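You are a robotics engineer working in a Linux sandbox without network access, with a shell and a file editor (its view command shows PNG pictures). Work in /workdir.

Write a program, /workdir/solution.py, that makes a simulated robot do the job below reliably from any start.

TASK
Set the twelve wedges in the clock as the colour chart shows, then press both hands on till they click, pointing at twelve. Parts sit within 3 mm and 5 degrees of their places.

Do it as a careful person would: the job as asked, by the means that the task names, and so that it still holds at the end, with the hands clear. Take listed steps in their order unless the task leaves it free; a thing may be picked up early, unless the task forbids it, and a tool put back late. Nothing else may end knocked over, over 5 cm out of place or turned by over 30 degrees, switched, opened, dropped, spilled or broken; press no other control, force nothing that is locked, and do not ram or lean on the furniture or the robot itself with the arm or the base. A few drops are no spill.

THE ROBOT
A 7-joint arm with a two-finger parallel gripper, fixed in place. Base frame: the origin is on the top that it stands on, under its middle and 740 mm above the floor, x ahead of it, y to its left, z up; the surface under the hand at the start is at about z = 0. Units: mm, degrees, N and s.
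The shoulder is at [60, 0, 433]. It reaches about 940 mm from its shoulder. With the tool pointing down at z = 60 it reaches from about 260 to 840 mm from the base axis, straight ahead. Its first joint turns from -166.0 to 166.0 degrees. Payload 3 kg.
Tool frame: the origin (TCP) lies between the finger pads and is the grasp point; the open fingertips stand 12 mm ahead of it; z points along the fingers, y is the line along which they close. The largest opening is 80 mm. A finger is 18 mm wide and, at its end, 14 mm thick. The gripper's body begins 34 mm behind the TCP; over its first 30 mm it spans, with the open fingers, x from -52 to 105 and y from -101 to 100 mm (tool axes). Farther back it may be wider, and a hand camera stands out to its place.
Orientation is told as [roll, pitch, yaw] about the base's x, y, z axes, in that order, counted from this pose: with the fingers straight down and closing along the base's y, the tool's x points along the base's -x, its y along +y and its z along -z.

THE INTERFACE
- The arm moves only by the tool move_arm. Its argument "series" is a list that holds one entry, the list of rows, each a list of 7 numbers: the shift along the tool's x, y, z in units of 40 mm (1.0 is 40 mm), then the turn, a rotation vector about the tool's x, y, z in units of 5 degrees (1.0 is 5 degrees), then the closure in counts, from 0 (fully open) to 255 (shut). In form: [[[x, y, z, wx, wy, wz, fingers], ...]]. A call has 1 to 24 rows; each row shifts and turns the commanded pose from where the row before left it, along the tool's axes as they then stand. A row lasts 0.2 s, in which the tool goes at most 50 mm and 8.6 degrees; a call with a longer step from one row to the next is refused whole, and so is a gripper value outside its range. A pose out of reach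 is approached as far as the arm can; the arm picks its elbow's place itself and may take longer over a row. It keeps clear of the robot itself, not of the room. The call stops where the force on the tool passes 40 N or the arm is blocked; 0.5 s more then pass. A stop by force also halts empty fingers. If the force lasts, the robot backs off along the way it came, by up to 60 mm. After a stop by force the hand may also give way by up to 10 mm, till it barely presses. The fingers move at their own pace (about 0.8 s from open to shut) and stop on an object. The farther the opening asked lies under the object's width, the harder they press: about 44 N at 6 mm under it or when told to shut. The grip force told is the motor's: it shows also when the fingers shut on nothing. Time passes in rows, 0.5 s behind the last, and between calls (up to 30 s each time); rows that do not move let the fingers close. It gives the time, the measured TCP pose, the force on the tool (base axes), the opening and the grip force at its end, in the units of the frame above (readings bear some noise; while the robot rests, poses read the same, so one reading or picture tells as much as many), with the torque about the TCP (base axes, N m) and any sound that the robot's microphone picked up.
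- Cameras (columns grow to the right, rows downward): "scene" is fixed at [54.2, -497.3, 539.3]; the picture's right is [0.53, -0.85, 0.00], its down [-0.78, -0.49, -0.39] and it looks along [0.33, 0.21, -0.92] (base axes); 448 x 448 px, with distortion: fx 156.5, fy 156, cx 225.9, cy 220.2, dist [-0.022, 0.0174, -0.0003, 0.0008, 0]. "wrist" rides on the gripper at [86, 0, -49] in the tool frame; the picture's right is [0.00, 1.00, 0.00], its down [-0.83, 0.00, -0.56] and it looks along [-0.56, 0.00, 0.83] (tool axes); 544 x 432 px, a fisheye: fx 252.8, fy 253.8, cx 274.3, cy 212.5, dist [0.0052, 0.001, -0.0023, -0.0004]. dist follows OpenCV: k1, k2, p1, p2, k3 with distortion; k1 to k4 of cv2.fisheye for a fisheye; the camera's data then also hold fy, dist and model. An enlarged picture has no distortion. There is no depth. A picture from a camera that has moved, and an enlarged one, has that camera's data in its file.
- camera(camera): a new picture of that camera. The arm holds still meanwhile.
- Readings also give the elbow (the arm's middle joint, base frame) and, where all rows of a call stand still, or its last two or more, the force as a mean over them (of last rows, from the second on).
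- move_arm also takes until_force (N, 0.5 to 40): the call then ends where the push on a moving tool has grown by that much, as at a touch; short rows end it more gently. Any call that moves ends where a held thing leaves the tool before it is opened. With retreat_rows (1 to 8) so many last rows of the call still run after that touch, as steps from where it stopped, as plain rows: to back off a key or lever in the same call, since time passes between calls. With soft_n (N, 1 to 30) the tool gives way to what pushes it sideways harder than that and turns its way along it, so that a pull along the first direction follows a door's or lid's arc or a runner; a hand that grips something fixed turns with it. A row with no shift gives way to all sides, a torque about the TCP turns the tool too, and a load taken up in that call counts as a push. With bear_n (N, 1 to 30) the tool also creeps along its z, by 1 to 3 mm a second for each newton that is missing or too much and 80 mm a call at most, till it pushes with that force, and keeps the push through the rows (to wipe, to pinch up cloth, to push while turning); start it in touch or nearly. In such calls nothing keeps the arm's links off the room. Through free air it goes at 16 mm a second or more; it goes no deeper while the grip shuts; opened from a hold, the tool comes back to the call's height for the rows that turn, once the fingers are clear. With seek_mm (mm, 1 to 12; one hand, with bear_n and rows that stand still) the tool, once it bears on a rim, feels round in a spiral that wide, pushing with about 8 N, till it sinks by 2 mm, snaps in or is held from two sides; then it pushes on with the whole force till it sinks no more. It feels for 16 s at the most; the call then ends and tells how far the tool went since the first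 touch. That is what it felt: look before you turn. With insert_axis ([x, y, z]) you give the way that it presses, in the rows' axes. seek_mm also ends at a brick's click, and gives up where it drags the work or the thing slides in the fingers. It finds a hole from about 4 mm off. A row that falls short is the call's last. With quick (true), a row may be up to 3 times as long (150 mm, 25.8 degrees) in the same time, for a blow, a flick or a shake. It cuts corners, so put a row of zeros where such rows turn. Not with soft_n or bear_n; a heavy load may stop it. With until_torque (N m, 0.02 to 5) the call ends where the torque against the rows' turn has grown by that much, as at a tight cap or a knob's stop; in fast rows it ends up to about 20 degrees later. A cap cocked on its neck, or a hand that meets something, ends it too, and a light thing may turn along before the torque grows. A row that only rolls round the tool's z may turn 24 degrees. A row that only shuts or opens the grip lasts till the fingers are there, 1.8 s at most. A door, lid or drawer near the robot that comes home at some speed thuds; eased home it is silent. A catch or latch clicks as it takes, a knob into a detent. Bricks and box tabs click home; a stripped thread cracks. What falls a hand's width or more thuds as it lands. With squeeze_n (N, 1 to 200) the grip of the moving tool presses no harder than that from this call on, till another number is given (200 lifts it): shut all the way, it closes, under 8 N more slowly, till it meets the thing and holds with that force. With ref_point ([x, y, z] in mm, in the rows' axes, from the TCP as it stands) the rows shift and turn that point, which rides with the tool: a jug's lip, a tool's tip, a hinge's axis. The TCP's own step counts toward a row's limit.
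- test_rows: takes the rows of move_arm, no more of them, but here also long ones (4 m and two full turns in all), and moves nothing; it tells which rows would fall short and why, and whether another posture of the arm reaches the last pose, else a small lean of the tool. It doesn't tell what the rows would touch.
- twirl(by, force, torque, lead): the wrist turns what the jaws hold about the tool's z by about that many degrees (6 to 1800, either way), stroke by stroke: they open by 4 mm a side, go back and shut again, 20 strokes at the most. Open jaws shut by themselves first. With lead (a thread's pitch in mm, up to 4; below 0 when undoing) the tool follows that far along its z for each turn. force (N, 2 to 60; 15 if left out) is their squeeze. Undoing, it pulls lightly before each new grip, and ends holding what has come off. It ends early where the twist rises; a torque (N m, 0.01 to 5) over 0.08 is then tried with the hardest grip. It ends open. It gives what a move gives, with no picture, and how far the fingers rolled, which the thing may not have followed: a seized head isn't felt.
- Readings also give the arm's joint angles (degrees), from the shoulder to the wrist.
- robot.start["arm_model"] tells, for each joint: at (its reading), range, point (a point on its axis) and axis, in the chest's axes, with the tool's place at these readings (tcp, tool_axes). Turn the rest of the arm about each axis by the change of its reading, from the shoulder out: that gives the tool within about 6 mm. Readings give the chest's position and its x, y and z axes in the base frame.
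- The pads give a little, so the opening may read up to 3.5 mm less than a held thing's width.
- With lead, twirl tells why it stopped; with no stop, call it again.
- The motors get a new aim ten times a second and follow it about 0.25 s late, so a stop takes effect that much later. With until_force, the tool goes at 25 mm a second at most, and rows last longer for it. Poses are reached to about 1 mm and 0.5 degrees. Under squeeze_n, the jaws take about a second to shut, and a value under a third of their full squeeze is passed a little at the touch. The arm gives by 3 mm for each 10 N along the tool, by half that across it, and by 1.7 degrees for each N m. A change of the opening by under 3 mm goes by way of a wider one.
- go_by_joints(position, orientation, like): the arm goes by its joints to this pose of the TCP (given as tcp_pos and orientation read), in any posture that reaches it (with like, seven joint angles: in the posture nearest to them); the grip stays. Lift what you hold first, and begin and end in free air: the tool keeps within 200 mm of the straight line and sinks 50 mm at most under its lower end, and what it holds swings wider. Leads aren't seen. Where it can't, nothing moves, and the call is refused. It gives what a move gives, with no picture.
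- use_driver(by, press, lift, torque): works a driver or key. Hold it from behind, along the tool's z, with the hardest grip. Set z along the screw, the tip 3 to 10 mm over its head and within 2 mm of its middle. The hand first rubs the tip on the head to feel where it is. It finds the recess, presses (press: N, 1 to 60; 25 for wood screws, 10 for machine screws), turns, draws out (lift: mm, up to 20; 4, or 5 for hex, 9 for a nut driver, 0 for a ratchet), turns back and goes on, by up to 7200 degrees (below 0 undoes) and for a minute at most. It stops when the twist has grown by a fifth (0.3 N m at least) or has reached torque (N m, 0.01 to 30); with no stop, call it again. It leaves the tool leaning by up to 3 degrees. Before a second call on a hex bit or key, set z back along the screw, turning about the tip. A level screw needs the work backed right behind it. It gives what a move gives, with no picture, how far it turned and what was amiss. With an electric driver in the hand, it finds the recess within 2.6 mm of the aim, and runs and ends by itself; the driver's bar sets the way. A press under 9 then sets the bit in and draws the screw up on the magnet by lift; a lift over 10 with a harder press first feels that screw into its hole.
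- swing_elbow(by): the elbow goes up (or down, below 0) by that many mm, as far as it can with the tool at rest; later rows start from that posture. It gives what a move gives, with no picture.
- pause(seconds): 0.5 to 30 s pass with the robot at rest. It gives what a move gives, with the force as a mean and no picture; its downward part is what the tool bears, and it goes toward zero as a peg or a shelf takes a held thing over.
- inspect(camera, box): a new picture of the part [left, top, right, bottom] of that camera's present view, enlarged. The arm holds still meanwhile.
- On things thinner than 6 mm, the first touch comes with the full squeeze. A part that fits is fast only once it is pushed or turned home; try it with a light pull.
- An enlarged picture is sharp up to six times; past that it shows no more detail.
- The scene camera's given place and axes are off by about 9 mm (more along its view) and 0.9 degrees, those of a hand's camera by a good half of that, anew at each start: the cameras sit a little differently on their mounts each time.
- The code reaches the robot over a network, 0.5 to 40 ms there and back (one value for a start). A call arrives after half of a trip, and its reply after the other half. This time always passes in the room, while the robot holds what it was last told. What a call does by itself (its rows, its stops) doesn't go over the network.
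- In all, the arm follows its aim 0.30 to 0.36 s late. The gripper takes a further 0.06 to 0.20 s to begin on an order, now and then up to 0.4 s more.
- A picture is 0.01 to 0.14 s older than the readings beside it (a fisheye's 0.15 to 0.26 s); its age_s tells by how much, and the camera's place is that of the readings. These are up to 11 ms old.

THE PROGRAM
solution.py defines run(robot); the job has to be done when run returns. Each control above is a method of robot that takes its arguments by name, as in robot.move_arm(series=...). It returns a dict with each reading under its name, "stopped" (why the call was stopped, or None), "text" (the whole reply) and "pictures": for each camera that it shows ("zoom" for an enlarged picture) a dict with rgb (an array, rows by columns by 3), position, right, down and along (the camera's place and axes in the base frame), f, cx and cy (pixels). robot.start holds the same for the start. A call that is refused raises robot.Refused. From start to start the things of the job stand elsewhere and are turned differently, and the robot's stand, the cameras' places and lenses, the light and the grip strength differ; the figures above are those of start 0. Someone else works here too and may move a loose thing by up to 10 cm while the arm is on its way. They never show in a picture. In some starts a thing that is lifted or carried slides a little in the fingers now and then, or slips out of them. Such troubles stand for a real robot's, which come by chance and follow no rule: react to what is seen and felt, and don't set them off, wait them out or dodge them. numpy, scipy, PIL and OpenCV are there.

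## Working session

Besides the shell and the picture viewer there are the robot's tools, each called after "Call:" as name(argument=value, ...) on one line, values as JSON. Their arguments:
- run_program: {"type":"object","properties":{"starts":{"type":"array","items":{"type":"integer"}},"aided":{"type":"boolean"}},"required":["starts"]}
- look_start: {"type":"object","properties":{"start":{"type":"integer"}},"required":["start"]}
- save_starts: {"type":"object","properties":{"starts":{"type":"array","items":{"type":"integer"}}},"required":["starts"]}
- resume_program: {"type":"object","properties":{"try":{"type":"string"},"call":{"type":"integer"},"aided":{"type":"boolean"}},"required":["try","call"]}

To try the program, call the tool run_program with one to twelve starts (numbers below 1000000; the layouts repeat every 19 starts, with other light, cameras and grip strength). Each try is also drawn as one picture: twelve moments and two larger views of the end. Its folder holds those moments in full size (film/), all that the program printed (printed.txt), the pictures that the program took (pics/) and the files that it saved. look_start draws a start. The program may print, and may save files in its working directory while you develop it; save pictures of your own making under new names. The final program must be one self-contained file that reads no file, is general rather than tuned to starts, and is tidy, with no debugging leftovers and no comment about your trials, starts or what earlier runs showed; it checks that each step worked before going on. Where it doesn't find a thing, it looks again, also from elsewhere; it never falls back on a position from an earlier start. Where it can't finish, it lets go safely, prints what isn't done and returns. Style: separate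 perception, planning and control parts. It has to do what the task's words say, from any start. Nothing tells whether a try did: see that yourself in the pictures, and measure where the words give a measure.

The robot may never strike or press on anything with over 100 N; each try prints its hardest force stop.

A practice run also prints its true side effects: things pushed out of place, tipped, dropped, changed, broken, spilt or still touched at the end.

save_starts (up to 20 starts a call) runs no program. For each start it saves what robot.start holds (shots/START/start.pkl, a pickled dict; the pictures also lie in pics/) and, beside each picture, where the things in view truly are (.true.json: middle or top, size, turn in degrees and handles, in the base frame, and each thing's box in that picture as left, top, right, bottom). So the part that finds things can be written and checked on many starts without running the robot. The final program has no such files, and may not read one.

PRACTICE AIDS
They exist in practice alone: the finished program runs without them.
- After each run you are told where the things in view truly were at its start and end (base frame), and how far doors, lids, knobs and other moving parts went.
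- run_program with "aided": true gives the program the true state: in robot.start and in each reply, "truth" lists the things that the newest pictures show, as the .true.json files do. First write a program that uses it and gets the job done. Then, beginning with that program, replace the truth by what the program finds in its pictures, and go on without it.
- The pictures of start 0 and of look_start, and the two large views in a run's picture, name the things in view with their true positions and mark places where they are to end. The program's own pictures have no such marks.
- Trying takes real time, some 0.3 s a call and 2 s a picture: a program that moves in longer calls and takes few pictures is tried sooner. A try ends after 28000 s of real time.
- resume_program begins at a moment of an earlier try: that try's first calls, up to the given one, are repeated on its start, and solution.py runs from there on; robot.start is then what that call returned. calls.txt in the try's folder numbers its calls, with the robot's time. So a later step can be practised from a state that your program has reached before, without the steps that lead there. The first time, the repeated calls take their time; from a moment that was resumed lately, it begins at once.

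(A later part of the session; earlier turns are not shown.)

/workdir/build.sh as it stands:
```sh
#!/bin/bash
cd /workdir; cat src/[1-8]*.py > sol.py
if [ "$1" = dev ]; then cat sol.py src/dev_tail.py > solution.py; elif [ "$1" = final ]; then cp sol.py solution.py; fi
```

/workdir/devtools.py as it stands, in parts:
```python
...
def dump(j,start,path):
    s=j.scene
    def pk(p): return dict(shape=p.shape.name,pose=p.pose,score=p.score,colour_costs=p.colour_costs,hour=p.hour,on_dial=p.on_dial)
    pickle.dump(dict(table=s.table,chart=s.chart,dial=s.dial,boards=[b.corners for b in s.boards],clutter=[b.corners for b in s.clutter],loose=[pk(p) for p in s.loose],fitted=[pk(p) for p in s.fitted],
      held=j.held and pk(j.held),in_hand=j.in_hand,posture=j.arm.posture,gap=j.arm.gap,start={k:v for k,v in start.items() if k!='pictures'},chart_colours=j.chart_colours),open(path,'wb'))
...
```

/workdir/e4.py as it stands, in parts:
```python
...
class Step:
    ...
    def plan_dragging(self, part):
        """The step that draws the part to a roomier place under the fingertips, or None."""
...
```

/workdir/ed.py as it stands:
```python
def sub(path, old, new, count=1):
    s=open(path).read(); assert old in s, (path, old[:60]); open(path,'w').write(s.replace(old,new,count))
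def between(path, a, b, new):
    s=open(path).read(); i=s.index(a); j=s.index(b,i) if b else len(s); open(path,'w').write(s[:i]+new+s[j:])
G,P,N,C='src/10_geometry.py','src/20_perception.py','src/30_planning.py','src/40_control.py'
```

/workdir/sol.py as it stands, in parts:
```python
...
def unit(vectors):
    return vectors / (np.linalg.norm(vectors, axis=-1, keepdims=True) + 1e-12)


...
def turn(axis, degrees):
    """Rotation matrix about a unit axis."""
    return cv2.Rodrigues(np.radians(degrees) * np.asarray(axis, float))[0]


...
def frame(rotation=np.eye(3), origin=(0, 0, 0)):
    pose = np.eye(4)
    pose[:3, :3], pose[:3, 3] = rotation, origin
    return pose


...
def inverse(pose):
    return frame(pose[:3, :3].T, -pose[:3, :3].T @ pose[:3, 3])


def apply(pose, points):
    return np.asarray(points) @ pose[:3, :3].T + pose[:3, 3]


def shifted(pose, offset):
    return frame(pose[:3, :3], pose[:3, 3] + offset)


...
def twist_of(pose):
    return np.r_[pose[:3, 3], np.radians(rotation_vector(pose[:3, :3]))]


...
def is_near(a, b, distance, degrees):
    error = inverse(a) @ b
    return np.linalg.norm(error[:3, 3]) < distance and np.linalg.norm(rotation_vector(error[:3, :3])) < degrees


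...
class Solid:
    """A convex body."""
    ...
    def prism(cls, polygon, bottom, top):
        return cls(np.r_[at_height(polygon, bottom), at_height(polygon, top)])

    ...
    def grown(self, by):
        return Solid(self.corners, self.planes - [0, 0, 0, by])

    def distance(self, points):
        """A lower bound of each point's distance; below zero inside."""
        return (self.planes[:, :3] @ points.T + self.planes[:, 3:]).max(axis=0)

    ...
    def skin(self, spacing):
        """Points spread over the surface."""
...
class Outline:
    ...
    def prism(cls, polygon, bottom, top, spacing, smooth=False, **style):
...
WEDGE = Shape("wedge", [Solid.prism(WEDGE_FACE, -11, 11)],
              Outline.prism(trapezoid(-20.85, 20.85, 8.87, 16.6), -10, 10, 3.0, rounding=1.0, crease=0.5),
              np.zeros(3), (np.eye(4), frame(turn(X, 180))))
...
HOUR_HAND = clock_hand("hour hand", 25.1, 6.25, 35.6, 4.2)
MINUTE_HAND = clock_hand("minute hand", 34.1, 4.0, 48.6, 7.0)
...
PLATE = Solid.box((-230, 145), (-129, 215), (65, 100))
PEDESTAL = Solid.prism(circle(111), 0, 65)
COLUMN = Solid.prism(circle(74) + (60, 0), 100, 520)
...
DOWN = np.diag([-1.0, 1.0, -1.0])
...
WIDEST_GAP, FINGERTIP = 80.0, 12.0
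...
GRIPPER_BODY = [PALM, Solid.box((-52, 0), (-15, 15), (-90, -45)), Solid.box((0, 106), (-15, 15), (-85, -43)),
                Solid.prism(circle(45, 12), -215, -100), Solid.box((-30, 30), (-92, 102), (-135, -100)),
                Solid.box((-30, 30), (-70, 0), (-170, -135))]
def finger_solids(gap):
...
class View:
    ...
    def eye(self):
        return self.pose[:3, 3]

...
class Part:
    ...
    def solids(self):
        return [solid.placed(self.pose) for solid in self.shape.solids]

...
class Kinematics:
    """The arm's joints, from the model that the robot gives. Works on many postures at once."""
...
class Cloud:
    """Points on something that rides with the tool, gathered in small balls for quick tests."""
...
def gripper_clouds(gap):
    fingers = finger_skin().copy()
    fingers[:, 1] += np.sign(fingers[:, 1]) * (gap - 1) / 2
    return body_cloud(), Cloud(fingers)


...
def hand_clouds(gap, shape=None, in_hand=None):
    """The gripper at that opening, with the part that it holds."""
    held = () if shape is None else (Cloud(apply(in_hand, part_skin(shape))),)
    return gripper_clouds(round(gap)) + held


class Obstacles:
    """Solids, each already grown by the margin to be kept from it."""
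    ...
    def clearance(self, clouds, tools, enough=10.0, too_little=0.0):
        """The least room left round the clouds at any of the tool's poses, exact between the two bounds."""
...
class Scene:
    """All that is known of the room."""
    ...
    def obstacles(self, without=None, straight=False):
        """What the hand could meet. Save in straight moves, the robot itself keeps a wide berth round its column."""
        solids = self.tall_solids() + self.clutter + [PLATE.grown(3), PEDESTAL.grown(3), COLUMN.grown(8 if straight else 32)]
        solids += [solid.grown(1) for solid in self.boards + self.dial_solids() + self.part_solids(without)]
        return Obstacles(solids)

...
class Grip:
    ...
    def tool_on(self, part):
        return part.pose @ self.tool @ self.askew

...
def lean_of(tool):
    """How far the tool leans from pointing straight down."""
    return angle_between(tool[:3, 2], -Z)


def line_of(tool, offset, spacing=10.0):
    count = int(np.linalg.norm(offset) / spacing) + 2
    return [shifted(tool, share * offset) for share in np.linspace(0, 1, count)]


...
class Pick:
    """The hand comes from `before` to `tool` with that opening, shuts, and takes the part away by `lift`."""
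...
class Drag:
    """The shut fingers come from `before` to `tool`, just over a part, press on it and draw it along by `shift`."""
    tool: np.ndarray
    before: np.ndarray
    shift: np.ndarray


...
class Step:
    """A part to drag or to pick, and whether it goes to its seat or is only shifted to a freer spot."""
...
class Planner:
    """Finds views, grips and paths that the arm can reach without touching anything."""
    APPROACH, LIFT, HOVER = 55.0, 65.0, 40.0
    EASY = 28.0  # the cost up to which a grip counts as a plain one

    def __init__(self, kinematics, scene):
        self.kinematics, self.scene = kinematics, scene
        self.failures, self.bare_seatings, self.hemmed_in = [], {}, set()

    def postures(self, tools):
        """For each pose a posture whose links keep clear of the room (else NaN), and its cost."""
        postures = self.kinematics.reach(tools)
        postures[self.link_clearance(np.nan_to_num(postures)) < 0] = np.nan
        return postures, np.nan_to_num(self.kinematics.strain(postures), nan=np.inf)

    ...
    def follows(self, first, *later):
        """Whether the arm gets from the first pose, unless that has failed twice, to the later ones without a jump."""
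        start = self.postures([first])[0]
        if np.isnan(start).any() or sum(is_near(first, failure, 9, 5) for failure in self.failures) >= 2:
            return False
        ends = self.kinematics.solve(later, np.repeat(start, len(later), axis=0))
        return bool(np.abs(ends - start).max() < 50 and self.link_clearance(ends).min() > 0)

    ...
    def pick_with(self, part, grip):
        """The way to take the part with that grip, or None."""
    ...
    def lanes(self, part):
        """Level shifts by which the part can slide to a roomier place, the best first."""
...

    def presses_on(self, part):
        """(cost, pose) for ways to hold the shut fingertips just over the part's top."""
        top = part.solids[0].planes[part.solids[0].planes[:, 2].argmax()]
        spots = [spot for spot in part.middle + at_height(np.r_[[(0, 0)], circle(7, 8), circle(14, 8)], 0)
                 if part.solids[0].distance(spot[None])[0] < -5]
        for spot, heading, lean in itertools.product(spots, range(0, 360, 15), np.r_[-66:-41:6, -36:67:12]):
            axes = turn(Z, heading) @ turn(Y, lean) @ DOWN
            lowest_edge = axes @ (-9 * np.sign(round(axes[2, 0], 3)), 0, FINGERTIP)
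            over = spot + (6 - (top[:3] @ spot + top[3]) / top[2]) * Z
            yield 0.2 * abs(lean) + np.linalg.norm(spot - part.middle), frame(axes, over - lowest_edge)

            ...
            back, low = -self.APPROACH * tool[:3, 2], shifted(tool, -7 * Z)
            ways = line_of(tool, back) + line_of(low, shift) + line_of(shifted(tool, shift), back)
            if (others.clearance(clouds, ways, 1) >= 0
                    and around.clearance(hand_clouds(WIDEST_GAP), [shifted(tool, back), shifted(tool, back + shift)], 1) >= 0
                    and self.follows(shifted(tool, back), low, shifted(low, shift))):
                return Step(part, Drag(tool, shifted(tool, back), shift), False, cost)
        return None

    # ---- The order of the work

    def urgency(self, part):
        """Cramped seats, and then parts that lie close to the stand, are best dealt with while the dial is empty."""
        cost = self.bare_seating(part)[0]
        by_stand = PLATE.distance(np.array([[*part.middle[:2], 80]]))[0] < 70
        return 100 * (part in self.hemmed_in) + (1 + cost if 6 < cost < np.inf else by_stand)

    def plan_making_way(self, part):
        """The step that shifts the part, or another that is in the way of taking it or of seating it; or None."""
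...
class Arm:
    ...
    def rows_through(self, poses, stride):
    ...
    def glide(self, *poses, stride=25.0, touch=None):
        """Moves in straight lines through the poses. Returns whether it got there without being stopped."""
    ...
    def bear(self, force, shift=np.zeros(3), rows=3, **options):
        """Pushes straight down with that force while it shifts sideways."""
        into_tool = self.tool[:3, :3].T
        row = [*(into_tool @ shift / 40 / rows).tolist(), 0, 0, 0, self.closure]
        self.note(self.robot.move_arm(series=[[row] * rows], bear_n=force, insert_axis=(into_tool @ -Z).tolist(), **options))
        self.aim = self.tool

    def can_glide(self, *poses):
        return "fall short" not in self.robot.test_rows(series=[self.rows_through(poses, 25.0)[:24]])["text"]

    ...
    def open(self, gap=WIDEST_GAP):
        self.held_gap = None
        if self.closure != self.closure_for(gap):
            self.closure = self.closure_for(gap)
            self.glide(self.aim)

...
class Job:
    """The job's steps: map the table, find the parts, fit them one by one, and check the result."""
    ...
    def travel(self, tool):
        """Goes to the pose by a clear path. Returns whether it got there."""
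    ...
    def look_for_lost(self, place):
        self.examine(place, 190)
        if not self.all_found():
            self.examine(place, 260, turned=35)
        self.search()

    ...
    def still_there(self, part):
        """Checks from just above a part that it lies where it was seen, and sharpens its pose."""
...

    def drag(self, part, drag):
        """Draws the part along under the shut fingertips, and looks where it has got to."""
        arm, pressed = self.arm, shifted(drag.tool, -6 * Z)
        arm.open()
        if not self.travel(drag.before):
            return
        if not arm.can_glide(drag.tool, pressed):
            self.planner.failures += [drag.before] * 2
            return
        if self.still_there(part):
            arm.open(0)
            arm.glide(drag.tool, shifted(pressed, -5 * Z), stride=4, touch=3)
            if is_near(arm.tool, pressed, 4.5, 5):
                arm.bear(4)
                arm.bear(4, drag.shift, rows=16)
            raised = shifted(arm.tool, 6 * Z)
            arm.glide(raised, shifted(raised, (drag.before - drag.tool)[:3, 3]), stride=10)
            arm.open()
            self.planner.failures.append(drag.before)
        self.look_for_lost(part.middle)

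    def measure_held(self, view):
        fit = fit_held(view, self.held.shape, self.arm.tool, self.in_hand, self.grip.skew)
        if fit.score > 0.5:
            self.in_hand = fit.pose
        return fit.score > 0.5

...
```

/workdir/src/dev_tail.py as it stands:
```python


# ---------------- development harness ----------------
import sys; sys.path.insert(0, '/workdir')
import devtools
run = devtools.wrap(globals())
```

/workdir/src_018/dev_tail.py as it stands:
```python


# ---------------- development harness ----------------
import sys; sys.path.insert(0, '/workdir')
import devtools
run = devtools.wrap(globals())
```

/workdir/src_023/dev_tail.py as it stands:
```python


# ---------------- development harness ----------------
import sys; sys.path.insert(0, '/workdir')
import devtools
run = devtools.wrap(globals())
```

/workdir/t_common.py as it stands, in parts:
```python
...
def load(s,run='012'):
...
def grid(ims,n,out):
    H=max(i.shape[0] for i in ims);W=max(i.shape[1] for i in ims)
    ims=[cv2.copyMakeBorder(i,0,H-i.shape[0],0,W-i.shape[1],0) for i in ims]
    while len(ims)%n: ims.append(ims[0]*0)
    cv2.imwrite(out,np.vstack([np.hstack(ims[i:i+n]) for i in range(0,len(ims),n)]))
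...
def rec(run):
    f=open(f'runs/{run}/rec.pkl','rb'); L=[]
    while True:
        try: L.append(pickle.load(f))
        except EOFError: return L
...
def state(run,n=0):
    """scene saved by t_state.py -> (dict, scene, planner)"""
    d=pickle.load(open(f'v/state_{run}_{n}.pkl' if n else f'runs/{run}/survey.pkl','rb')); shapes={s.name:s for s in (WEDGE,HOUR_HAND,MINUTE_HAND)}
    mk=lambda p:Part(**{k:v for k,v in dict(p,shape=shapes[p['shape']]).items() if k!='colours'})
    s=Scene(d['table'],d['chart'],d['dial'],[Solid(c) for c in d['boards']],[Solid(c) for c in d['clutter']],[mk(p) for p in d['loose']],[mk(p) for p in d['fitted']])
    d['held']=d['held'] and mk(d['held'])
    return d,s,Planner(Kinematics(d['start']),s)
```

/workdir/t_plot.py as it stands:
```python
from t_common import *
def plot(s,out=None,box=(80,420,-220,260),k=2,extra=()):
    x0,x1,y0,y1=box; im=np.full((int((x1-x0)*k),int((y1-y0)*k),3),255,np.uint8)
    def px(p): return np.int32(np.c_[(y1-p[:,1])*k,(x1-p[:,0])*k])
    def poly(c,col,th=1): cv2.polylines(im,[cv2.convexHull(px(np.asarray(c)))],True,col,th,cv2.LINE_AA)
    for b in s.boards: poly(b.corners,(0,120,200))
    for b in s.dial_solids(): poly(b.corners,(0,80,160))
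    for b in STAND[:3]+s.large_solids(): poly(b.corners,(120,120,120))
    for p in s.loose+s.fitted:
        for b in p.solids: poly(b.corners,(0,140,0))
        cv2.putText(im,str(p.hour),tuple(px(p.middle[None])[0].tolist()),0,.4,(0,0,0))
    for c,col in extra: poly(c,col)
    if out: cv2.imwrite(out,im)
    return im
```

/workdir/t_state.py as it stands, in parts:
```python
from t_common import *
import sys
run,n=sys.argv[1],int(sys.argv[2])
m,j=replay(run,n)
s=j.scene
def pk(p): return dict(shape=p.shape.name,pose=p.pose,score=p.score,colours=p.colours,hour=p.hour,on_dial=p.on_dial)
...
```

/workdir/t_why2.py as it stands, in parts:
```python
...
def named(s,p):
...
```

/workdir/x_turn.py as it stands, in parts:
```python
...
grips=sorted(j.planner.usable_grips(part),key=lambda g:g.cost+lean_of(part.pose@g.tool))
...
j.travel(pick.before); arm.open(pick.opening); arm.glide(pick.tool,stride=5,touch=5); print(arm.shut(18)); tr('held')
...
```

Call:
resume_program(try="023_start55", call=484, aided=true)

```text
start 55: the program ran to its end; ended at 816 s after 1 calls; force stops 0; side effects: none; picture: runs/024_start55/film.png
truly, at the start (base frame, mm): clock dial middle [297.0, -422.0, 25.0], turned -99.0 degrees; yellow wedge middle [241.0, -702.0, 19.0], turned -91.0 degrees; orange wedge middle [254.0, -201.0, 19.0], turned -117.0 degrees; red wedge middle [325.0, -798.0, 19.0], turned 11.0 degrees; pink wedge middle [307.0, -134.0, 19.0], turned -93.0 degrees; purple wedge middle [270.0, 31.0, 11.0], turned -64.0 degrees; blue wedge middle [328.0, -643.0, 19.0], turned -98.0 degrees; teal wedge middle [357.0, -213.0, 19.0], turned -156.0 degrees; green wedge middle [137.0, -636.0, 11.0], turned 71.0 degrees; brown wedge middle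 [227.0, -135.0, 19.0], turned -97.0 degrees; black wedge middle [336.0, -708.0, 19.0], turned 2.0 degrees; grey wedge middle [345.0, -14.0, 16.0], turned -128.0 degrees; white wedge middle [131.0, -714.0, 11.0], turned 65.0 degrees; hour hand middle [411.0, -106.0, 14.0], turned -7.0 degrees; minute hand middle [421.0, -715.0, 15.0], turned -111.0 degrees; colour chart middle [584.0, -263.0, 133.0], turned -93.0 degrees
truly, at the end (base frame, mm): clock dial middle [296.0, -421.0, 25.0], turned -98.0 degrees; yellow wedge middle [378.0, -433.0, 31.0], turned -98.0 degrees; orange wedge middle [359.0, -477.0, 31.0], turned -128.0 degrees; red wedge middle [320.0, -506.0, 31.0], turned -158.0 degrees; pink wedge middle [273.0, -512.0, 31.0], turned 172.0 degrees; purple wedge middle [228.0, -493.0, 31.0], turned 142.0 degrees; blue wedge middle [199.0, -454.0, 31.0], turned 111.0 degrees; teal wedge middle [194.0, -406.0, 31.0], turned 82.0 degrees; green wedge middle [213.0, -362.0, 31.0], turned 52.0 degrees; brown wedge middle [251.0, -333.0, 31.0], turned 22.0 degrees; black wedge middle [299.0, -327.0, 31.0], turned -8.0 degrees; grey wedge middle [344.0, -346.0, 31.0], turned -38.0 degrees; white wedge middle [372.0, -385.0, 31.0], turned -68.0 degrees; hour hand middle [299.0, -417.0, 35.0], turned -77.0 degrees; minute hand middle [421.0, -715.0, 15.0], turned -111.0 degrees; colour chart middle [584.0, -263.0, 133.0], turned -93.0 degrees
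Traceback (most recent call last):
  File "/workdir/devtools.py", line 100, in dev_run
    try: run(rec)
         ~~~^^^^^
  File "solution.py", line 2430, in run
    job.work()
    ~~~~~~~~^^
  File "/workdir/devtools.py", line 76, in work
    if cfg.get('script'): exec(open('/workdir/'+cfg['script']).read(),dict(G,j=j,robot=rec,log=log))
                          ~~~~^^^^^^^^^^^^^^^^^^^^^^^^^^^^^^^^^^^^^^^^^^^^^^^^^^^^^^^^^^^^^^^^^^^^^^
  File "<string>", line 5, in <module>
StopIteration

calls 1 sim 816 real 3 cpu 3
```

```bash
cd /workdir && cat v/replay.log; python - <<'E'
from ed import *
sub('x_turn.py',"pick=next(filter(None,(j.planner.pick_with(part,g) for g in grips)))","""O=j.scene.obstacles(without=part)
g=next(g for g in grips if O.clearance(hand_clouds(38),[g.tool_on(part)],1)>0 and j.planner.follows(shifted(g.tool_on(part),55*Z),g.tool_on(part)))
pick=Pick(g,g.tool_on(part),shifted(g.tool_on(part),55*Z),38,65*Z,0)""")
E
cat dev.json; ./build.sh dev
```

```text
023_start55 70
023_start47 93
023_start40 69
023_start52 78
The wedge 2 slipped out of the fingers.
The wedge 4 slipped out of the fingers.
023_start45 67
023_start46 71
The hour hand slipped out of the fingers.
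023_start42 67
023_start48 86
023_start49 68
The wedge 6 slipped out of the fingers.
The wedge 9 slipped out of the fingers.
The hour hand slipped out of the fingers.
023_start39 70
023_start50 105
023_start43 51
{"resume":["023_start55",484],"script":"x_turn.py"}
```

Call:
resume_program(try="023_start55", call=484, aided=true)

```text
start 55: the program ran to its end; ended at 844 s after 16 calls; force stops 0; side effects: none; picture: runs/025_start55/film.png
truly, at the start (base frame, mm): clock dial middle [297.0, -422.0, 25.0], turned -99.0 degrees; yellow wedge middle [241.0, -702.0, 19.0], turned -91.0 degrees; orange wedge middle [254.0, -201.0, 19.0], turned -117.0 degrees; red wedge middle [325.0, -798.0, 19.0], turned 11.0 degrees; pink wedge middle [307.0, -134.0, 19.0], turned -93.0 degrees; purple wedge middle [270.0, 31.0, 11.0], turned -64.0 degrees; blue wedge middle [328.0, -643.0, 19.0], turned -98.0 degrees; teal wedge middle [357.0, -213.0, 19.0], turned -156.0 degrees; green wedge middle [137.0, -636.0, 11.0], turned 71.0 degrees; brown wedge middle [227.0, -135.0, 19.0], turned -97.0 degrees; black wedge middle [336.0, -708.0, 19.0], turned 2.0 degrees; grey wedge middle [345.0, -14.0, 16.0], turned -128.0 degrees; white wedge middle [131.0, -714.0, 11.0], turned 65.0 degrees; hour hand middle [411.0, -106.0, 14.0], turned -7.0 degrees; minute hand middle [421.0, -715.0, 15.0], turned -111.0 degrees; colour chart middle [584.0, -263.0, 133.0], turned -93.0 degrees
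truly, at the end (base frame, mm): clock dial middle [296.0, -420.0, 25.0], turned -98.0 degrees; yellow wedge middle [377.0, -432.0, 31.0], turned -98.0 degrees; orange wedge middle [359.0, -476.0, 31.0], turned -128.0 degrees; red wedge middle [320.0, -505.0, 31.0], turned -158.0 degrees; pink wedge middle [272.0, -511.0, 31.0], turned 172.0 degrees; purple wedge middle [228.0, -492.0, 31.0], turned 142.0 degrees; blue wedge middle [199.0, -453.0, 31.0], turned 111.0 degrees; teal wedge middle [194.0, -406.0, 31.0], turned 82.0 degrees; green wedge middle [213.0, -361.0, 31.0], turned 52.0 degrees; brown wedge middle [251.0, -332.0, 31.0], turned 22.0 degrees; black wedge middle [299.0, -326.0, 31.0], turned -8.0 degrees; grey wedge middle [344.0, -346.0, 31.0], turned -38.0 degrees; white wedge middle [372.0, -384.0, 31.0], turned -68.0 degrees; hour hand middle [299.0, -417.0, 36.0], turned -81.0 degrees; minute hand middle [421.0, -715.0, 15.0], turned -111.0 degrees; wedge board middle [312.0, -134.0, 4.0], turned -89.0 degrees
True
held [('clock ', [296.0, -420.0, 25.0], -98.0), ('hour h', [299.0, -416.0, 35.0], -77.0)] [ 286.1 -418.5   44. ] -167.5 17.2
err -20.48455766138208
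None [0.01, 0.01, 0.04] [-1.0, 0.7, -1.3]
turned [('clock ', [296.0, -420.0, 25.0], -98.0), ('hour h', [299.0, -416.0, 35.0], -80.0)] [ 286.  -418.7   43.9] 172.3 16.6
[0.02, -0.05, -0.03] [-0.8, -0.1, 0.4]
True .04, 0.02, -0.03]
finger_gap: 16.6
gripper_force: 35.1
joint angles: [-57.9, 36.2, -2.2, 135.5, 7.0, 8.7, -58.8]
elbow: [191.4, -215.0, 638.9]
joints allow a turn about the tool's z of: [220.0, -200.0]
chest position: [0.1, -0.0, 433.0]
chest axes: [[1.0, 0.0, 0.0], [0.0, 1.0, 0.0], [0.0, 0.0, 1.0]]
pulled [('clock ', [296.0, -420.0, 25.0], -98.0), ('hour h', [301.0, -416.0, 55.0], -79.0)] [ 287.9 -418.8   64.2] 172.3 16.6
Not done: hour hand, minute hand not in place.
calls 16 sim 844 real 33 cpu 1
```

```bash
cd /workdir
python - <<'E'
import pickle
print([(s['kind'],s['n']) for s in pickle.load(open('/workdir/v/hover_023_start50.pkl','rb')) if 170<s['n']<225])
E
cat > x_drag.py <<'E'
arm=j.arm; part=[p for p in j.scene.loose if p.hour==7][0]; print(part.middle)
step=j.planner.plan_dragging(part); print(step.cost,step.move.tool[:3,3],step.move.shift)
j.drag(part,step.move)
part=[p for p in j.scene.loose if p.hour==7][0]; print('after',part.middle)
def toolp(x,y,lean): return frame(turn(Y,lean)@DOWN,(x,y,35))
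for lean in (54,):
  for sgn in (1,-1):
    if toolp(0,0,sgn*lean)[0,2]<0: break
  print('travel',j.travel(shifted(toolp(230,0,sgn*lean),70*Z)))
  for z in (0,60):
    for y in (-120,-90,-60,-30,0,30,60,90,120):
        lo,hi=100,230
        for _ in range(7):
            m=(lo+hi)/2; a=shifted(toolp(230,y,sgn*lean),z*Z); b=shifted(toolp(m,y,sgn*lean),z*Z)
            if 'fall short' in robot.test_rows(series=[arm.rows_through([a,b],40)[:24]])['text']: lo=m
            else: hi=m
        t=shifted(toolp(hi,y,sgn*lean),z*Z); print(z,y,round(hi),'col',round(Obstacles([COLUMN]).clearance(hand_clouds(80),[t],60,-60)+2,1),'plate',round(Obstacles([PLATE]).clearance(hand_clouds(80),[t],60,-60)+2,1))
E
echo '{"resume":["023_start50",202],"script":"x_drag.py"}' > dev.json; ./build.sh dev
```

```text
[('check_seated', 172), ('still_there', 177), ('still_there', 200), ('measure_held', 209), ('let_go', 212), ('check_seated', 214), ('still_there', 218)]
```

```bash
cd /workdir && echo '{"resume":["023_start50",200],"script":"x_drag.py"}' > dev.json
```

```text
(no output)
```

Call:
resume_program(try="023_start50", call=200, aided=true)

```text
start 50: the program ran to its end; ended at 403 s after 1 calls; force stops 0; side effects: none; picture: runs/026_start50/film.png
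truly, at the start (base frame, mm): clock dial middle [270.0, 182.0, 25.0], turned 86.0 degrees; yellow wedge middle [172.0, -143.0, 16.0], turned -59.0 degrees; orange wedge middle [225.0, 399.0, 19.0], turned 105.0 degrees; red wedge middle [341.0, -260.0, 11.0], turned -11.0 degrees; pink wedge middle [308.0, 514.0, 19.0], turned -15.0 degrees; purple wedge middle [236.0, 591.0, 19.0], turned -20.0 degrees; blue wedge middle [310.0, -18.0, 19.0], turned -93.0 degrees; teal wedge middle [301.0, 410.0, 19.0], turned -102.0 degrees; green wedge middle [178.0, -36.0, 16.0], turned -83.0 degrees; brown wedge middle [233.0, 523.0, 19.0], turned 131.0 degrees; black wedge middle [293.0, -101.0, 19.0], turned 70.0 degrees; grey wedge middle [310.0, 599.0, 17.0], turned 24.0 degrees; white wedge middle [150.0, -246.0, 11.0], turned 49.0 degrees; hour hand middle [423.0, 428.0, 14.0], turned -36.0 degrees; minute hand middle [383.0, -115.0, 15.0], turned -52.0 degrees; colour chart middle [590.0, 405.0, 133.0], turned -90.0 degrees
truly, at the end (base frame, mm): clock dial middle [269.0, 183.0, 25.0], turned 86.0 degrees; yellow wedge middle [186.0, 190.0, 31.0], turned 86.0 degrees; orange wedge middle [225.0, 399.0, 19.0], turned 105.0 degrees; red wedge middle [341.0, -260.0, 11.0], turned -11.0 degrees; pink wedge middle [308.0, 514.0, 19.0], turned -15.0 degrees; purple wedge middle [236.0, 591.0, 19.0], turned -20.0 degrees; blue wedge middle [310.0, -18.0, 19.0], turned -93.0 degrees; teal wedge middle [301.0, 410.0, 19.0], turned -102.0 degrees; green wedge middle [153.0, 49.0, 11.0], turned -110.0 degrees; brown wedge middle [233.0, 523.0, 19.0], turned 131.0 degrees; black wedge middle [293.0, -101.0, 19.0], turned 70.0 degrees; grey wedge middle [227.0, 106.0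, 31.0], turned 146.0 degrees; white wedge middle [195.0, 142.0, 31.0], turned 115.0 degrees; hour hand middle [423.0, 428.0, 14.0], turned -36.0 degrees; minute hand middle [383.0, -115.0, 15.0], turned -52.0 degrees; wedge board middle [318.0, 476.0, 4.0], turned -100.0 degrees
[152.97809198  48.54452937  10.99991578]
e "/workdir/devtools.py", line 100, in dev_run
    try: run(rec)
         ~~~^^^^^
  File "solution.py", line 2430, in run
    job.work()
    ~~~~~~~~^^
  File "/workdir/devtools.py", line 76, in work
    if cfg.get('script'): exec(open('/workdir/'+cfg['script']).read(),dict(G,j=j,robot=rec,log=log))
                          ~~~~^^^^^^^^^^^^^^^^^^^^^^^^^^^^^^^^^^^^^^^^^^^^^^^^^^^^^^^^^^^^^^^^^^^^^^
  File "<string>", line 2, in <module>
AttributeError: 'NoneType' object has no attribute 'cost'

calls 1 sim 403 real 5 cpu 6
```

```bash
cd /workdir && cat >> t_common.py <<'E'
def snap_scene(d,start=None):
    shapes={s.name:s for s in (WEDGE,HOUR_HAND,MINUTE_HAND)}; mk=lambda p:Part(**dict(p,shape=shapes[p['shape']]))
    return Scene(d['table'],d['chart'],d['dial'],[Solid(c) for c in d['boards']],[Solid(c) for c in d['clutter']],[mk(p) for p in d['loose']],[mk(p) for p in d['fitted']])
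def snap(run,n):
    d=[s for s in pickle.load(open(f'v/hover_{run}.pkl','rb')) if s['n']<=n][-1]; s=snap_scene(d)
    return d,s,Planner(Kinematics(pickle.load(open(f'runs/{run}/survey.pkl','rb'))['start']),s)
E
cat > t_x.py <<'E'
from t_why2 import *
from t_plot import *
rng=np.random.default_rng(0)
for n in (200,660):
    d,s,P=snap('023_start50',n); p=[p for p in s.loose if p.hour==7][0]; print(n,[q.hour for q in s.fitted],np.round(P.lanes(p)))
    O=s.obstacles(without=p,straight=True); N=named(s,p); N[3]=('col',COLUMN.grown(8)); res=[]; t=time.time()
    for i in range(20000):
        gap=rng.choice([0,40,80]); side=rng.choice([-1,1]); h=rng.uniform(-60,60)+180*(i%2); lean=rng.uniform(-70,70); roll=rng.uniform(-30,30)
        A=turn(Z,h)@turn(Y,lean)@turn(X,roll)@DOWN
        tips=np.array([[x,sd*(gap/2+y),12] for x in(-9,9) for y in (0,14) for sd in (-1,1)]); low=tips[(tips@A[2]).argmin()]
        spot=p.middle+np.r_[rng.uniform(-18,18,2),0]
        if p.solids[0].distance(spot[None])[0]>-4: continue
        tool=frame(A,spot+11*Z-A@low); res.append((O.clearance(hand_clouds(gap),[tool],8,-8),gap,h,lean,roll,tool))
    res.sort(key=lambda r:-r[0]); print(time.time()-t,len(res),sum(r[0]>0 for r in res))
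    for r in res[:8]:
        c=sorted((round(float(Obstacles([x]).clearance(hand_clouds(r[1]),[r[5]],9,-30)),1),n) for n,x in N)
        print(np.round(r[:5],1),r[5][:3,3].round(),c[:3],P.postures([r[5]])[1].round())
E
python t_x.py
```

```text
200 [12, 11, 10] [[33. 12.  0.]]
14.65497636795044 10527 12
[  7.3  80.  -10.5  38.2  22.5] [191.  95.  53.] [(7.3, 'wedge 11'), (7.6, 'plate'), (9.0, 'board')] [4.]
[  5.8  80.  -11.6  42.7  23.5] [190.  74.  52.] [(5.8, 'col'), (5.8, 'plate'), (6.5, 'wedge 10')] [3.]
[ 2.2 80.  19.6 54.7 -8.5] [182.  -5.  41.] [(2.2, 'wedge 11'), (2.7, 'wedge 10'), (4.1, 'plate')] [1.]
[ 1.6 80.  -8.5 46.3 24.3] [180.  91.  51.] [(1.6, 'plate'), (5.7, 'wedge 11'), (6.7, 'wedge 10')] [3.]
[ 1.2 80.  -9.4 36.6 17.1] [181.  96.  49.] [(1.2, 'wedge 11'), (5.1, 'plate'), (9.0, 'board')] [5.]
[  1.   80.  187.6 -36.2  17.5] [173. -11.  50.] [(1.0, 'plate'), (5.5, 'board'), (6.9, 'wedge 5')] [7.]
[ 1.  40.   2.4 53.3 29.7] [180.  71.  46.] [(1.0, 'dial'), (3.1, 'wedge 10'), (5.8, 'col')] [2.]
[ 1.  40.  -4.8 45.5 20.3] [180.  74.  45.] [(1.0, 'col'), (3.3, 'wedge 10'), (3.9, 'wedge 11')] [3.]
660 [3, 4, 5, 6, 12, 11, 8, 1, 9, 2] [[33. 12.  0.]
 [15. 13.  0.]]
12.649692296981812 10519 36
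[ 6.3 80.   4.4 53.9 -7.4] [179.  -0.  40.] [(6.3, 'col'), (8.7, 'wedge 9'), (9.0, 'board')] [1.]
[  6.1   0.  -15.3  52.7   6.1] [174.  54.  37.] [(6.1, 'col'), (6.9, 'plate'), (8.3, 'wedge 9')] [2.]
[ 5.8 80.  15.7 50.9 -9.6] [190. -13.  42.] [(5.8, 'col'), (9.0, 'board'), (9.0, 'board')] [1.]
[  5.3  80.  170.8 -36.5  18.5] [173.  -1.  50.] [(5.3, 'board'), (8.1, 'plate'), (9.0, 'board')] [7.]
[  5.2  80.   -4.2  54.9 -13.6] [175. -12.  43.] [(5.2, 'col'), (6.7, 'wedge 9'), (9.0, 'board')] [1.]
[  3.8  80.    3.1  57.8 -17.3] [185.  -3.  44.] [(3.8, 'wedge 9'), (5.6, 'dial'), (7.5, 'wedge 11')] [1.]
[  3.8  80.  -17.   55.6  25.9] [199.  70.  49.] [(3.8, 'plate'), (9.0, 'board'), (9.0, 'board')] [3.]
[  3.7  80.    4.8  55.2 -18.2] [178.  -3.  46.] [(3.7, 'col'), (4.1, 'wedge 11'), (6.3, 'dial')] [1.]
```

```bash
cd /workdir && cat > e5.py <<'E'
from ed import *
sub(N,'''    """The shut fingers come from `before` to `tool`, just over a part, press on it and draw it along by `shift`."""
''','''    """The open hand comes from `before` to `tool`, a fingertip just over a part, presses and draws it along by `shift`."""
''')
between(N,'''    def presses_on(self, part):''','''    # ---- The order of the work
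''','''    def drags_along(self, part, shift):
        """(cost, pose) for the best ways to hold a fingertip over the part's top and draw it along by that shift."""
        others, clouds, body = self.scene.obstacles(without=part, straight=True), hand_clouds(WIDEST_GAP), part.solids[0]
        top = body.planes[body.planes[:, 2].argmax()]
        tips = np.array([(x, y, FINGERTIP) for x in (-9, 9) for y in (-WIDEST_GAP / 2 - 14, WIDEST_GAP / 2 + 14)])

        def tool_for(heading, lean, roll, x, y):
            axes, spot = turn(Z, heading) @ turn(Y, lean) @ turn(X, roll) @ DOWN, part.middle + (x, y, 0)
            return frame(axes, spot - (top[:3] @ spot + top[3]) / top[2] * Z - axes @ tips[(tips @ axes[2]).argmin()])

        def cost(numbers):
            """The fingertip is best well inside the top and behind its middle, lest the part tip over."""
            tool, offset = tool_for(*numbers), np.r_[numbers[3:], 0]
            ends = [shifted(tool, -Z), shifted(tool, shift - Z), shifted(tool, -self.APPROACH * tool[:3, 2])]
            inside = -Solid.prism(body.corners[:, :2], -999, 999).distance((part.middle + offset)[None])[0]
            return (-3 * others.clearance(clouds, ends, 8, -25) + 0.1 * (abs(numbers[1]) + abs(numbers[2]))
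                    + 0.4 * np.linalg.norm(offset + 5 * unit(shift)) + 10 * max(5 - inside, 0) + 5 * max(6 - abs(numbers[2]), 0))

        starts = np.array(list(itertools.product(range(0, 360, 20), range(-60, 61, 12), (-22, -8, 8, 22), [0], [0])), float)
        costs = self.postures([tool_for(*start) for start in starts])[1]
        costs[costs < np.inf] += [cost(start) for start in starts[costs < np.inf]]
        simplex = np.eye(6, 5) * (8, 6, 6, 4, 4)
        found = [minimize(cost, starts[index], method="Nelder-Mead", options={"initial_simplex": starts[index] + simplex, "maxfev": 150})
                 for index in np.argsort(costs)[:8]]
        return [(result.fun, tool_for(*result.x)) for result in sorted(found, key=lambda result: result.fun)]

    def plan_dragging(self, part):
        """The step that draws the part to a roomier place under a fingertip, or None."""
        others, around = self.scene.obstacles(without=part, straight=True), self.scene.obstacles()
        clouds, lanes = hand_clouds(WIDEST_GAP), self.lanes(part)
        for shift in lanes[::len(lanes) // 3 + 1]:
            for cost, pressed in self.drags_along(part, shift):
                tool, back = shifted(pressed, self.SKIM * Z), -self.APPROACH * pressed[:3, 2]
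                ways = line_of(tool, back) + line_of(pressed, shift) + line_of(shifted(tool, shift), back)
                if (others.clearance(clouds, ways, 1) >= 0 and Obstacles(part.solids).clearance(clouds, line_of(tool, back), 3) > 2
                        and around.clearance(clouds, [shifted(tool, back), shifted(tool, back + shift)], 1) >= 0
                        and self.follows(shifted(tool, back), pressed, shifted(pressed, shift))):
                    return Step(part, Drag(tool, shifted(tool, back), shift), False, cost)
        return None

''')
sub(N,"APPROACH, LIFT, HOVER = 55.0, 65.0, 40.0","APPROACH, LIFT, HOVER, SKIM = 55.0, 65.0, 40.0, 5.0")
between(C,'''    def drag(self, part, drag):''','''    def measure_held(self, view):''','''    def drag(self, part, drag):
        """Draws the part along under a fingertip, and looks where it has got to."""
        arm, skim = self.arm, self.planner.SKIM * Z
        arm.open()
        if not self.travel(drag.before):
            return
        if not arm.can_glide(drag.tool, shifted(drag.tool, -skim)):
            self.planner.failures += [drag.before] * 2
            return
        if self.still_there(part):
            self.planner.failures.append(drag.before)
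            arm.glide(drag.tool, shifted(drag.tool, -2 * skim), stride=3, touch=3)
            if is_near(arm.tool, shifted(drag.tool, -skim), 4, 5):
                arm.bear(3)
                arm.bear(3, drag.shift, rows=20)
            raised = shifted(arm.tool, skim)
            arm.glide(raised, shifted(raised, (drag.before - drag.tool)[:3, 3]), stride=10)
        self.look_for_lost(part.middle)

''')
E
python e5.py && ./build.sh dev && cat > t_x.py <<'E'
from t_plot import *
ims=[]
for d,s,P in (state('023_start43'),snap('023_start50',200),snap('023_start50',660)):
    p=[p for p in s.loose if p.hour==7][0]
    t=time.time(); st=P.plan_dragging(p); print(time.time()-t)
    m=st.move; print(st.cost,lean_of(m.tool),m.tool[:3,3].round(2),m.shift,s.obstacles(without=p,straight=True).clearance(hand_clouds(80),[shifted(m.tool,-5*Z)]))
    ims.append(plot(s,k=1.,extra=[(apply(m.tool,b.corners),(0,0,255)) for b in GRIPPER_BODY[:3]+finger_solids(80)]+[(apply(p.pose,WEDGE.corners)+m.shift,(255,0,0))]))
grid(ims,3,'v/a.png')
E
python t_x.py
```

```text
4.450042724609375
-19.362844433499017 26.74199902087776 [190.83  56.91  49.05] [61.08 22.23  0.  ] 8.023437612155732
4.809300661087036
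-9.260956555642586 53.68053805559768 [186.62  83.95  59.02] [32.89 11.97  0.  ] 7.5666949368551855
5.039795875549316
-7.227604643773917 40.320101232941376 [170.7   -4.03  56.33] [32.89 11.97  0.  ] 5.958514966738164
```

Call:
resume_program(try="023_start50", call=200, aided=true)

```text
start 50: the program ran to its end; ended at 422 s after 133 calls; force stops 0; side effects: none; picture: runs/027_start50/film.png
truly, at the start (base frame, mm): clock dial middle [270.0, 182.0, 25.0], turned 86.0 degrees; yellow wedge middle [172.0, -143.0, 16.0], turned -59.0 degrees; orange wedge middle [225.0, 399.0, 19.0], turned 105.0 degrees; red wedge middle [341.0, -260.0, 11.0], turned -11.0 degrees; pink wedge middle [308.0, 514.0, 19.0], turned -15.0 degrees; purple wedge middle [236.0, 591.0, 19.0], turned -20.0 degrees; blue wedge middle [310.0, -18.0, 19.0], turned -93.0 degrees; teal wedge middle [301.0, 410.0, 19.0], turned -102.0 degrees; green wedge middle [178.0, -36.0, 16.0], turned -83.0 degrees; brown wedge middle [233.0, 523.0, 19.0], turned 131.0 degrees; black wedge middle [293.0, -101.0, 19.0], turned 70.0 degrees; grey wedge middle [310.0, 599.0, 17.0], turned 24.0 degrees; white wedge middle [150.0, -246.0, 11.0], turned 49.0 degrees; hour hand middle [423.0, 428.0, 14.0], turned -36.0 degrees; minute hand middle [383.0, -115.0, 15.0], turned -52.0 degrees; colour chart middle [590.0, 405.0, 133.0], turned -90.0 degrees
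truly, at the end (base frame, mm): clock dial middle [269.0, 183.0, 25.0], turned 86.0 degrees; yellow wedge middle [186.0, 190.0, 31.0], turned 86.0 degrees; orange wedge middle [225.0, 399.0, 19.0], turned 105.0 degrees; red wedge middle [341.0, -260.0, 11.0], turned -11.0 degrees; pink wedge middle [308.0, 514.0, 19.0], turned -15.0 degrees; blue wedge middle [310.0, -18.0, 19.0], turned -93.0 degrees; teal wedge middle [301.0, 410.0, 19.0], turned -102.0 degrees; green wedge middle [153.0, 49.0, 11.0], turned -110.0 degrees; brown wedge middle [233.0, 523.0, 19.0], turned 131.0 degrees; black wedge middle [293.0, -101.0, 19.0], turned 70.0 degrees; grey wedge middle [227.0, 106.0, 31.0], turned 146.0 degrees; white wedge middle [195.0, 142.0, 31.0], turned 115.0 degrees; minute hand middle [383.0, -115.0, 15.0], turned -52.0 degrees; wedge board middle [314.0, -86.0, 4.0], turned -91.0 degrees; scarf middle [257.0, -421.0, 25.0], its own corners [[241.0, -439.0, 6.0], [222.0, -539.0, 36.0], [202.0, -484.0, 53.0], [360.0, -304.0, 1.0]], 25% lying open
[152.97809198  48.54452937  10.99991578]
-9.260956555642586 [186.61938485  83.94869821  59.02051905] [32.88924173 11.97070502  0.        ]
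after [152.97809198  48.54452937  10.99991578]
travel True
0 -120 126 col 24.9 plate -6.2
0 -90 125 col 10.4 plate -6.5
0 -60 153 col 5.8 plate 8.7
0 -30 169 col 9.4 plate 18.2
0 0 172 col 10.7 plate 19.9
0 30 171 col 11.5 plate 19.9
0 60 162 col 13.1 plate 13.8
0 90 140 col 17.8 plate 1.3
0 120 126 col 24.9 plate -6.2
60 -120 160 col 36.2 plate 1.9
60 -90 161 col 21.8 plate 2.9
60 -60 161 col 12.3 plate 2.9
60 -30 168 col 8.4 plate 10.0
60 0 171 col 9.7 plate 13.1
60 30 170 col 10.4 plate 12.1
60 60 161 col 12.3 plate 2.9
60 90 161 col 21.8 plate 2.9
60 120 160 col 36.2 plate 1.9
Not done: wedge 1, wedge 2, wedge 3, wedge 4, wedge 5, wedge 6, wedge 7, wedge 8, wedge 9, hour hand, minute hand not in place.
calls 133 sim 422 real 42 cpu 7
```

```bash
cd /workdir && grep -v test_rows runs/027_start50/trace.txt | head -20 | cut -c1-260; python - <<'E'
from t_common import *
L=rec('027_start50')
for n in range(1,8):
    print(n,L[n][0],L[n][2]['text'][:300].replace('\n',' | ') if isinstance(L[n][2],dict) else L[n][2])
E
```

```text
   1   403     6 >drag wedge 7 Drag(lean54 at[187.  84.  59.] by[33. 12.  0.])
 131   415    41 >back_off 
 133   422    42   <back_off True
 133   422    42 end
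1 pause clock: 402.9 | tcp_pos: [217.5, 425.4, 83.8] | orientation: [-0.2, 22.5, 105.5] | contact_force: [0.7, -0.4, -0.5] | mean force: [0.07, -0.05, 0.0] | wrist_torque: [-0.01, -0.01, 0.01] | finger_gap: 80.1 | gripper_force: 0.1 | joint angles: [71.3, 34.2, 0.9, 128.1, -20.9, 38.6, -14.7] | elbow: [138.0, 233.7, 647.6] | c
2 go_by_joints clock: 410.2 | tcp_pos: [218.3, 240.0, 127.3] | orientation: [21.2, 27.9, 52.5] | contact_force: [0.2, 0.5, -0.5] | wrist_torque: [0.02, 0.0, 0.01] | finger_gap: 80.1 | gripper_force: 0.1 | joint angles: [45.1, 16.6, 3.6, 154.0, 28.2, 42.0, -24.9] | elbow: [175.4, 125.2, 713.6] | chest position: [0.1, -0.0, 432.8] | ch
3 go_by_joints clock: 412.5 | tcp_pos: [219.5, 53.9, 91.2] | orientation: [30.0, 46.8, -4.0] | contact_force: [-0.1, 0.5, -0.1] | wrist_torque: [0.0, -0.04, -0.01] | finger_gap: 80.1 | gripper_force: 0.0 | joint angles: [-5.2, 27.3, 1.1, 160.1, 41.8, 47.7, -30.8] | elbow: [279.1, -15.7, 677.2] | chest position: [0.1, -0.0, 432.8] | c
4 test_rows would fall short: row 3, 4 (row 3: the arm would meet the robot's body; short by 16.0 mm and 0.0 degrees; no clear posture reaches the last pose from here; it does with the tool turned by [-10.0, 1.0, 11.0] degrees about the base axes)
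5 go_by_joints clock: 414.7 | tcp_pos: [230.2, -0.0, 105.3] | orientation: [-0.2, 53.8, -0.3] | contact_force: [-0.4, 0.4, 0.1] | wrist_torque: [-0.02, 0.0, -0.03] | finger_gap: 80.1 | gripper_force: 0.0 | joint angles: [0.3, 25.2, -0.3, 155.8, 0.2, 52.8, 0.0] | elbow: [267.9, 1.8, 685.2] | chest position: [0.1, -0.0, 432.8] | chest 
6 test_rows every row is in reach
7 test_rows every row is in reach
```

```bash
cd /workdir && cat > x_probe.py <<'E'
import pickle
arm=j.arm; rng=np.random.default_rng(1); O=Obstacles([PLATE,COLUMN,PEDESTAL]); T=Obstacles([Solid([], np.array([[0, 0, 1, 0.]]))]); out=[]
j.travel(frame(DOWN,(300,0,200)))
while len(out)<420:
    A=turn(Z,rng.uniform(-70,70)+180*rng.integers(2))@turn(Y,rng.uniform(-66,66))@turn(X,rng.uniform(-30,30)*rng.integers(2))@DOWN
    p=np.array([rng.uniform(140,260),rng.uniform(-200,260),rng.uniform(22,60)]) if len(out)%4 else np.array([rng.uniform(-20,160),rng.uniform(-260,-130),rng.uniform(22,60)])
    if len(out)%4==0: A=turn(Z,-90)@A
    t=frame(A,p); c=O.clearance(hand_clouds(80),[t],40,-9)
    if not -6<c<22 or T.clearance(hand_clouds(80),[t])<0: continue
    q=j.planner.postures([t])[0][0]
    if np.isnan(q).any(): continue
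    tw=twist_of(inverse(arm.aim)@t)
    txt=robot.test_rows(series=[[[*(tw[:3]/40).tolist(),*(np.degrees(tw[3:])/5).tolist(),0]]])['text']; out.append((t,c,q,txt))
pickle.dump(out,open('probe.pkl','wb'))
E
echo '{"resume":["023_start50",200],"script":"x_probe.py"}' > dev.json; ./build.sh dev
```

```text
(no output)
```

Call:
resume_program(try="023_start50", call=200)

```text
start 50: the program ran to its end; ended at 436 s after 427 calls; force stops 0; side effects: none; picture: runs/028_start50/film.png
truly, at the start (base frame, mm): clock dial middle [270.0, 182.0, 25.0], turned 86.0 degrees; yellow wedge middle [172.0, -143.0, 16.0], turned -59.0 degrees; orange wedge middle [225.0, 399.0, 19.0], turned 105.0 degrees; red wedge middle [341.0, -260.0, 11.0], turned -11.0 degrees; pink wedge middle [308.0, 514.0, 19.0], turned -15.0 degrees; purple wedge middle [236.0, 591.0, 19.0], turned -20.0 degrees; blue wedge middle [310.0, -18.0, 19.0], turned -93.0 degrees; teal wedge middle [301.0, 410.0, 19.0], turned -102.0 degrees; green wedge middle [178.0, -36.0, 16.0], turned -83.0 degrees; brown wedge middle [233.0, 523.0, 19.0], turned 131.0 degrees; black wedge middle [293.0, -101.0, 19.0], turned 70.0 degrees; grey wedge middle [310.0, 599.0, 17.0], turned 24.0 degrees; white wedge middle [150.0, -246.0, 11.0], turned 49.0 degrees; hour hand middle [423.0, 428.0, 14.0], turned -36.0 degrees; minute hand middle [383.0, -115.0, 15.0], turned -52.0 degrees; colour chart middle [590.0, 405.0, 133.0], turned -90.0 degrees
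truly, at the end (base frame, mm): clock dial middle [269.0, 183.0, 25.0], turned 86.0 degrees; yellow wedge middle [186.0, 190.0, 31.0], turned 86.0 degrees; orange wedge middle [225.0, 399.0, 19.0], turned 105.0 degrees; red wedge middle [341.0, -260.0, 11.0], turned -11.0 degrees; pink wedge middle [308.0, 514.0, 19.0], turned -15.0 degrees; purple wedge middle [236.0, 591.0, 19.0], turned -20.0 degrees; blue wedge middle [310.0, -18.0, 19.0], turned -93.0 degrees; teal wedge middle [301.0, 410.0, 19.0], turned -102.0 degrees; green wedge middle [153.0, 49.0, 11.0], turned -110.0 degrees; brown wedge middle [233.0, 523.0, 19.0], turned 131.0 degrees; black wedge middle [293.0, -101.0, 19.0], turned 70.0 degrees; grey wedge middle [227.0, 106.0, 31.0], turned 146.0 degrees; white wedge middle [195.0, 142.0, 31.0], turned 115.0 degrees; hour hand middle [423.0, 428.0, 14.0], turned -36.0 degrees; minute hand middle [383.0, -115.0, 15.0], turned -52.0 degrees; wedge board middle [318.0, 476.0, 4.0], turned -100.0 degrees
Not done: wedge 1, wedge 2, wedge 3, wedge 4, wedge 5, wedge 6, wedge 7, wedge 8, wedge 9, hour hand, minute hand not in place.
calls 427 sim 414 real 150 cpu 13
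```

```bash
cd /workdir && cat > t_x.py <<'E'
from t_common import *
import re
out=pickle.load(open('runs/028_start50/probe.pkl','rb'))
print(Counter(re.sub(r'-?[\d.]+','#',o[3])[:170] for o in out).most_common(8))
names=['palm','back','cam','link7','pilot','pilot2','fing']
cl=[Cloud(s.skin(5.)) for s in GRIPPER_BODY]+[gripper_clouds(80)[1]]
rows=[]
for t,c,q,txt in out:
    ok='no clear posture' not in txt
    D=[(Obstacles([ob]).clearance([k],[t],40,-40),n,on) for k,n in zip(cl,names) for ob,on in((PLATE,'plate'),(COLUMN,'col'),(PEDESTAL,'ped'))]
    d,n,on=min(D); rows.append((n,on,d,ok,t,q,txt))
for key in sorted({r[:2] for r in rows}):
    R=sorted((r for r in rows if r[:2]==key),key=lambda r:r[2]); print(key,' '.join(f"{r[2]:.0f}{'' if r[3] else 'X'}" for r in R))
for r in rows:
    if not r[3] and r[2]>(12 if r[1]=='col' else 6): print(r[:2],round(r[2]),r[4][:3,3].round(),Rotation.from_matrix(r[4][:3,:3]@DOWN).as_euler('xyz',degrees=True).round(),r[5].round(),r[6][25:110])
E
python t_x.py
```

```text
[('every row is in reach', 134), ("would fall short: row # (row #: the arm would meet the robot's body; short by # mm and # degrees; another posture of the arm reaches the last pose)", 123), ('would fall short: row # (row #: joint # at its end (# is at the shoulder); short by # mm and # degrees; another posture of the arm reaches the last pose)', 77), ("would fall short: row # (row #: the arm would meet the robot's body; short by # mm and # degrees; no clear posture reaches the last pose from here; it does with the tool ", 62), ('would fall short: row # (row #: joint # at its end (# is at the shoulder); short by # mm and # degrees; no clear posture reaches the last pose from here; it does with the', 22), ("would fall short: row # (row #: the arm would meet the robot's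 body; short by # mm and # degrees; no clear posture reaches the last pose from here)", 2)]
('back', 'plate') -4X -4X -4X -3X -3X -2X -2X -1X -0X 0X 0 1 2X 2X 2 3 3 3 4 4 5 6 6 7 8 10 10 15 17 17 17 19 19 20 21 21 23 23 23 23 23
('cam', 'col') 0X 1X 1X 1X 2X 9X 9X 23
('cam', 'plate') -4X -3 -3X -3 -3X -3 -3X -3X -3 -2X -2 -2X -2 -2 -1X -1 -1 -1 -1 -1 0 0 0 0 1 1 2 2 2 3 3 4 4 4 4 4 5 5X 5 5 5 6 6 6 7 7 8 8 9 9 9 9 9 10 10 10 10 11 11 12 12 12 13 13 13 14 14 14 14 15 16 16 16 17 17 17 17 18 18 18 18 20 20 20 21 21 21 21 21 21 22 22 22 22 23 23 23 24 24
('fing', 'plate') -5X -5X -4X -4X -4X -2 -1X -1X -1 -0 1X 1 3 4 4 5 5 5 5 5 6 6 6 7 8 9 9 9 10 10 10 11 11 12 13 13 14 15 16 16 17 17 17 18 18 18 19 19 19 19 19 20 20 21 21 21 22 22
('link7', 'col') 24
('link7', 'plate') 7
('palm', 'col') 1X
('palm', 'plate') -4X -4X -4X -4X -4X -4X -4X -4X -4X -3X -3X -3X -3X -3X -3X -2X -2X -2X -2X -2X -2X -2X -2X -2X -2X -1 -1X -1X -1X -1X -1X -1X -1X -1X -1 -1 -1X -1X -0 -0X -0X -0 0X 0 0X 0X 1X 1 1 1 1 1 1 2X 2 2 2 2 2X 2 3 3 3 3 3 3 3 4 4 4 4 4 4 4 4 4 4 5 5 5 5 5X 5X 5 6 6 6 6 6 6 6 6 6 6 7 7 7 7 7 7 7 7 8 8 8 8 8 8 9 9 9 9 9 10 10 10 10 11 11 11 11 11 11 11 12 12 12 12 12 12 12 12 12 13 13 13 13 13 13 13 14 14 14 14 15 15 15 15 15 15 16 16 16 16 16 16 16 16 16 17 17 17 17 18 18 18 18 18 19 19X 19 19 19 19 19 19 20 20 20 20 20 20 21 21 21 21 21 21 21 22 22 22 22 22 23 23 23 23 24 24 24
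('pilot', 'col') 8
('pilot', 'plate') -4X -1X -1 -0X 1 5 5 9 23
('palm', 'plate') 19 [237. -48.  58.] [   0.    3. -147.] [ -4.  31.  -3. 158. 161.  12. -22.] row 1: the arm would meet the robot's body; short by 278.0 mm and 57.0 degrees; no cl
```

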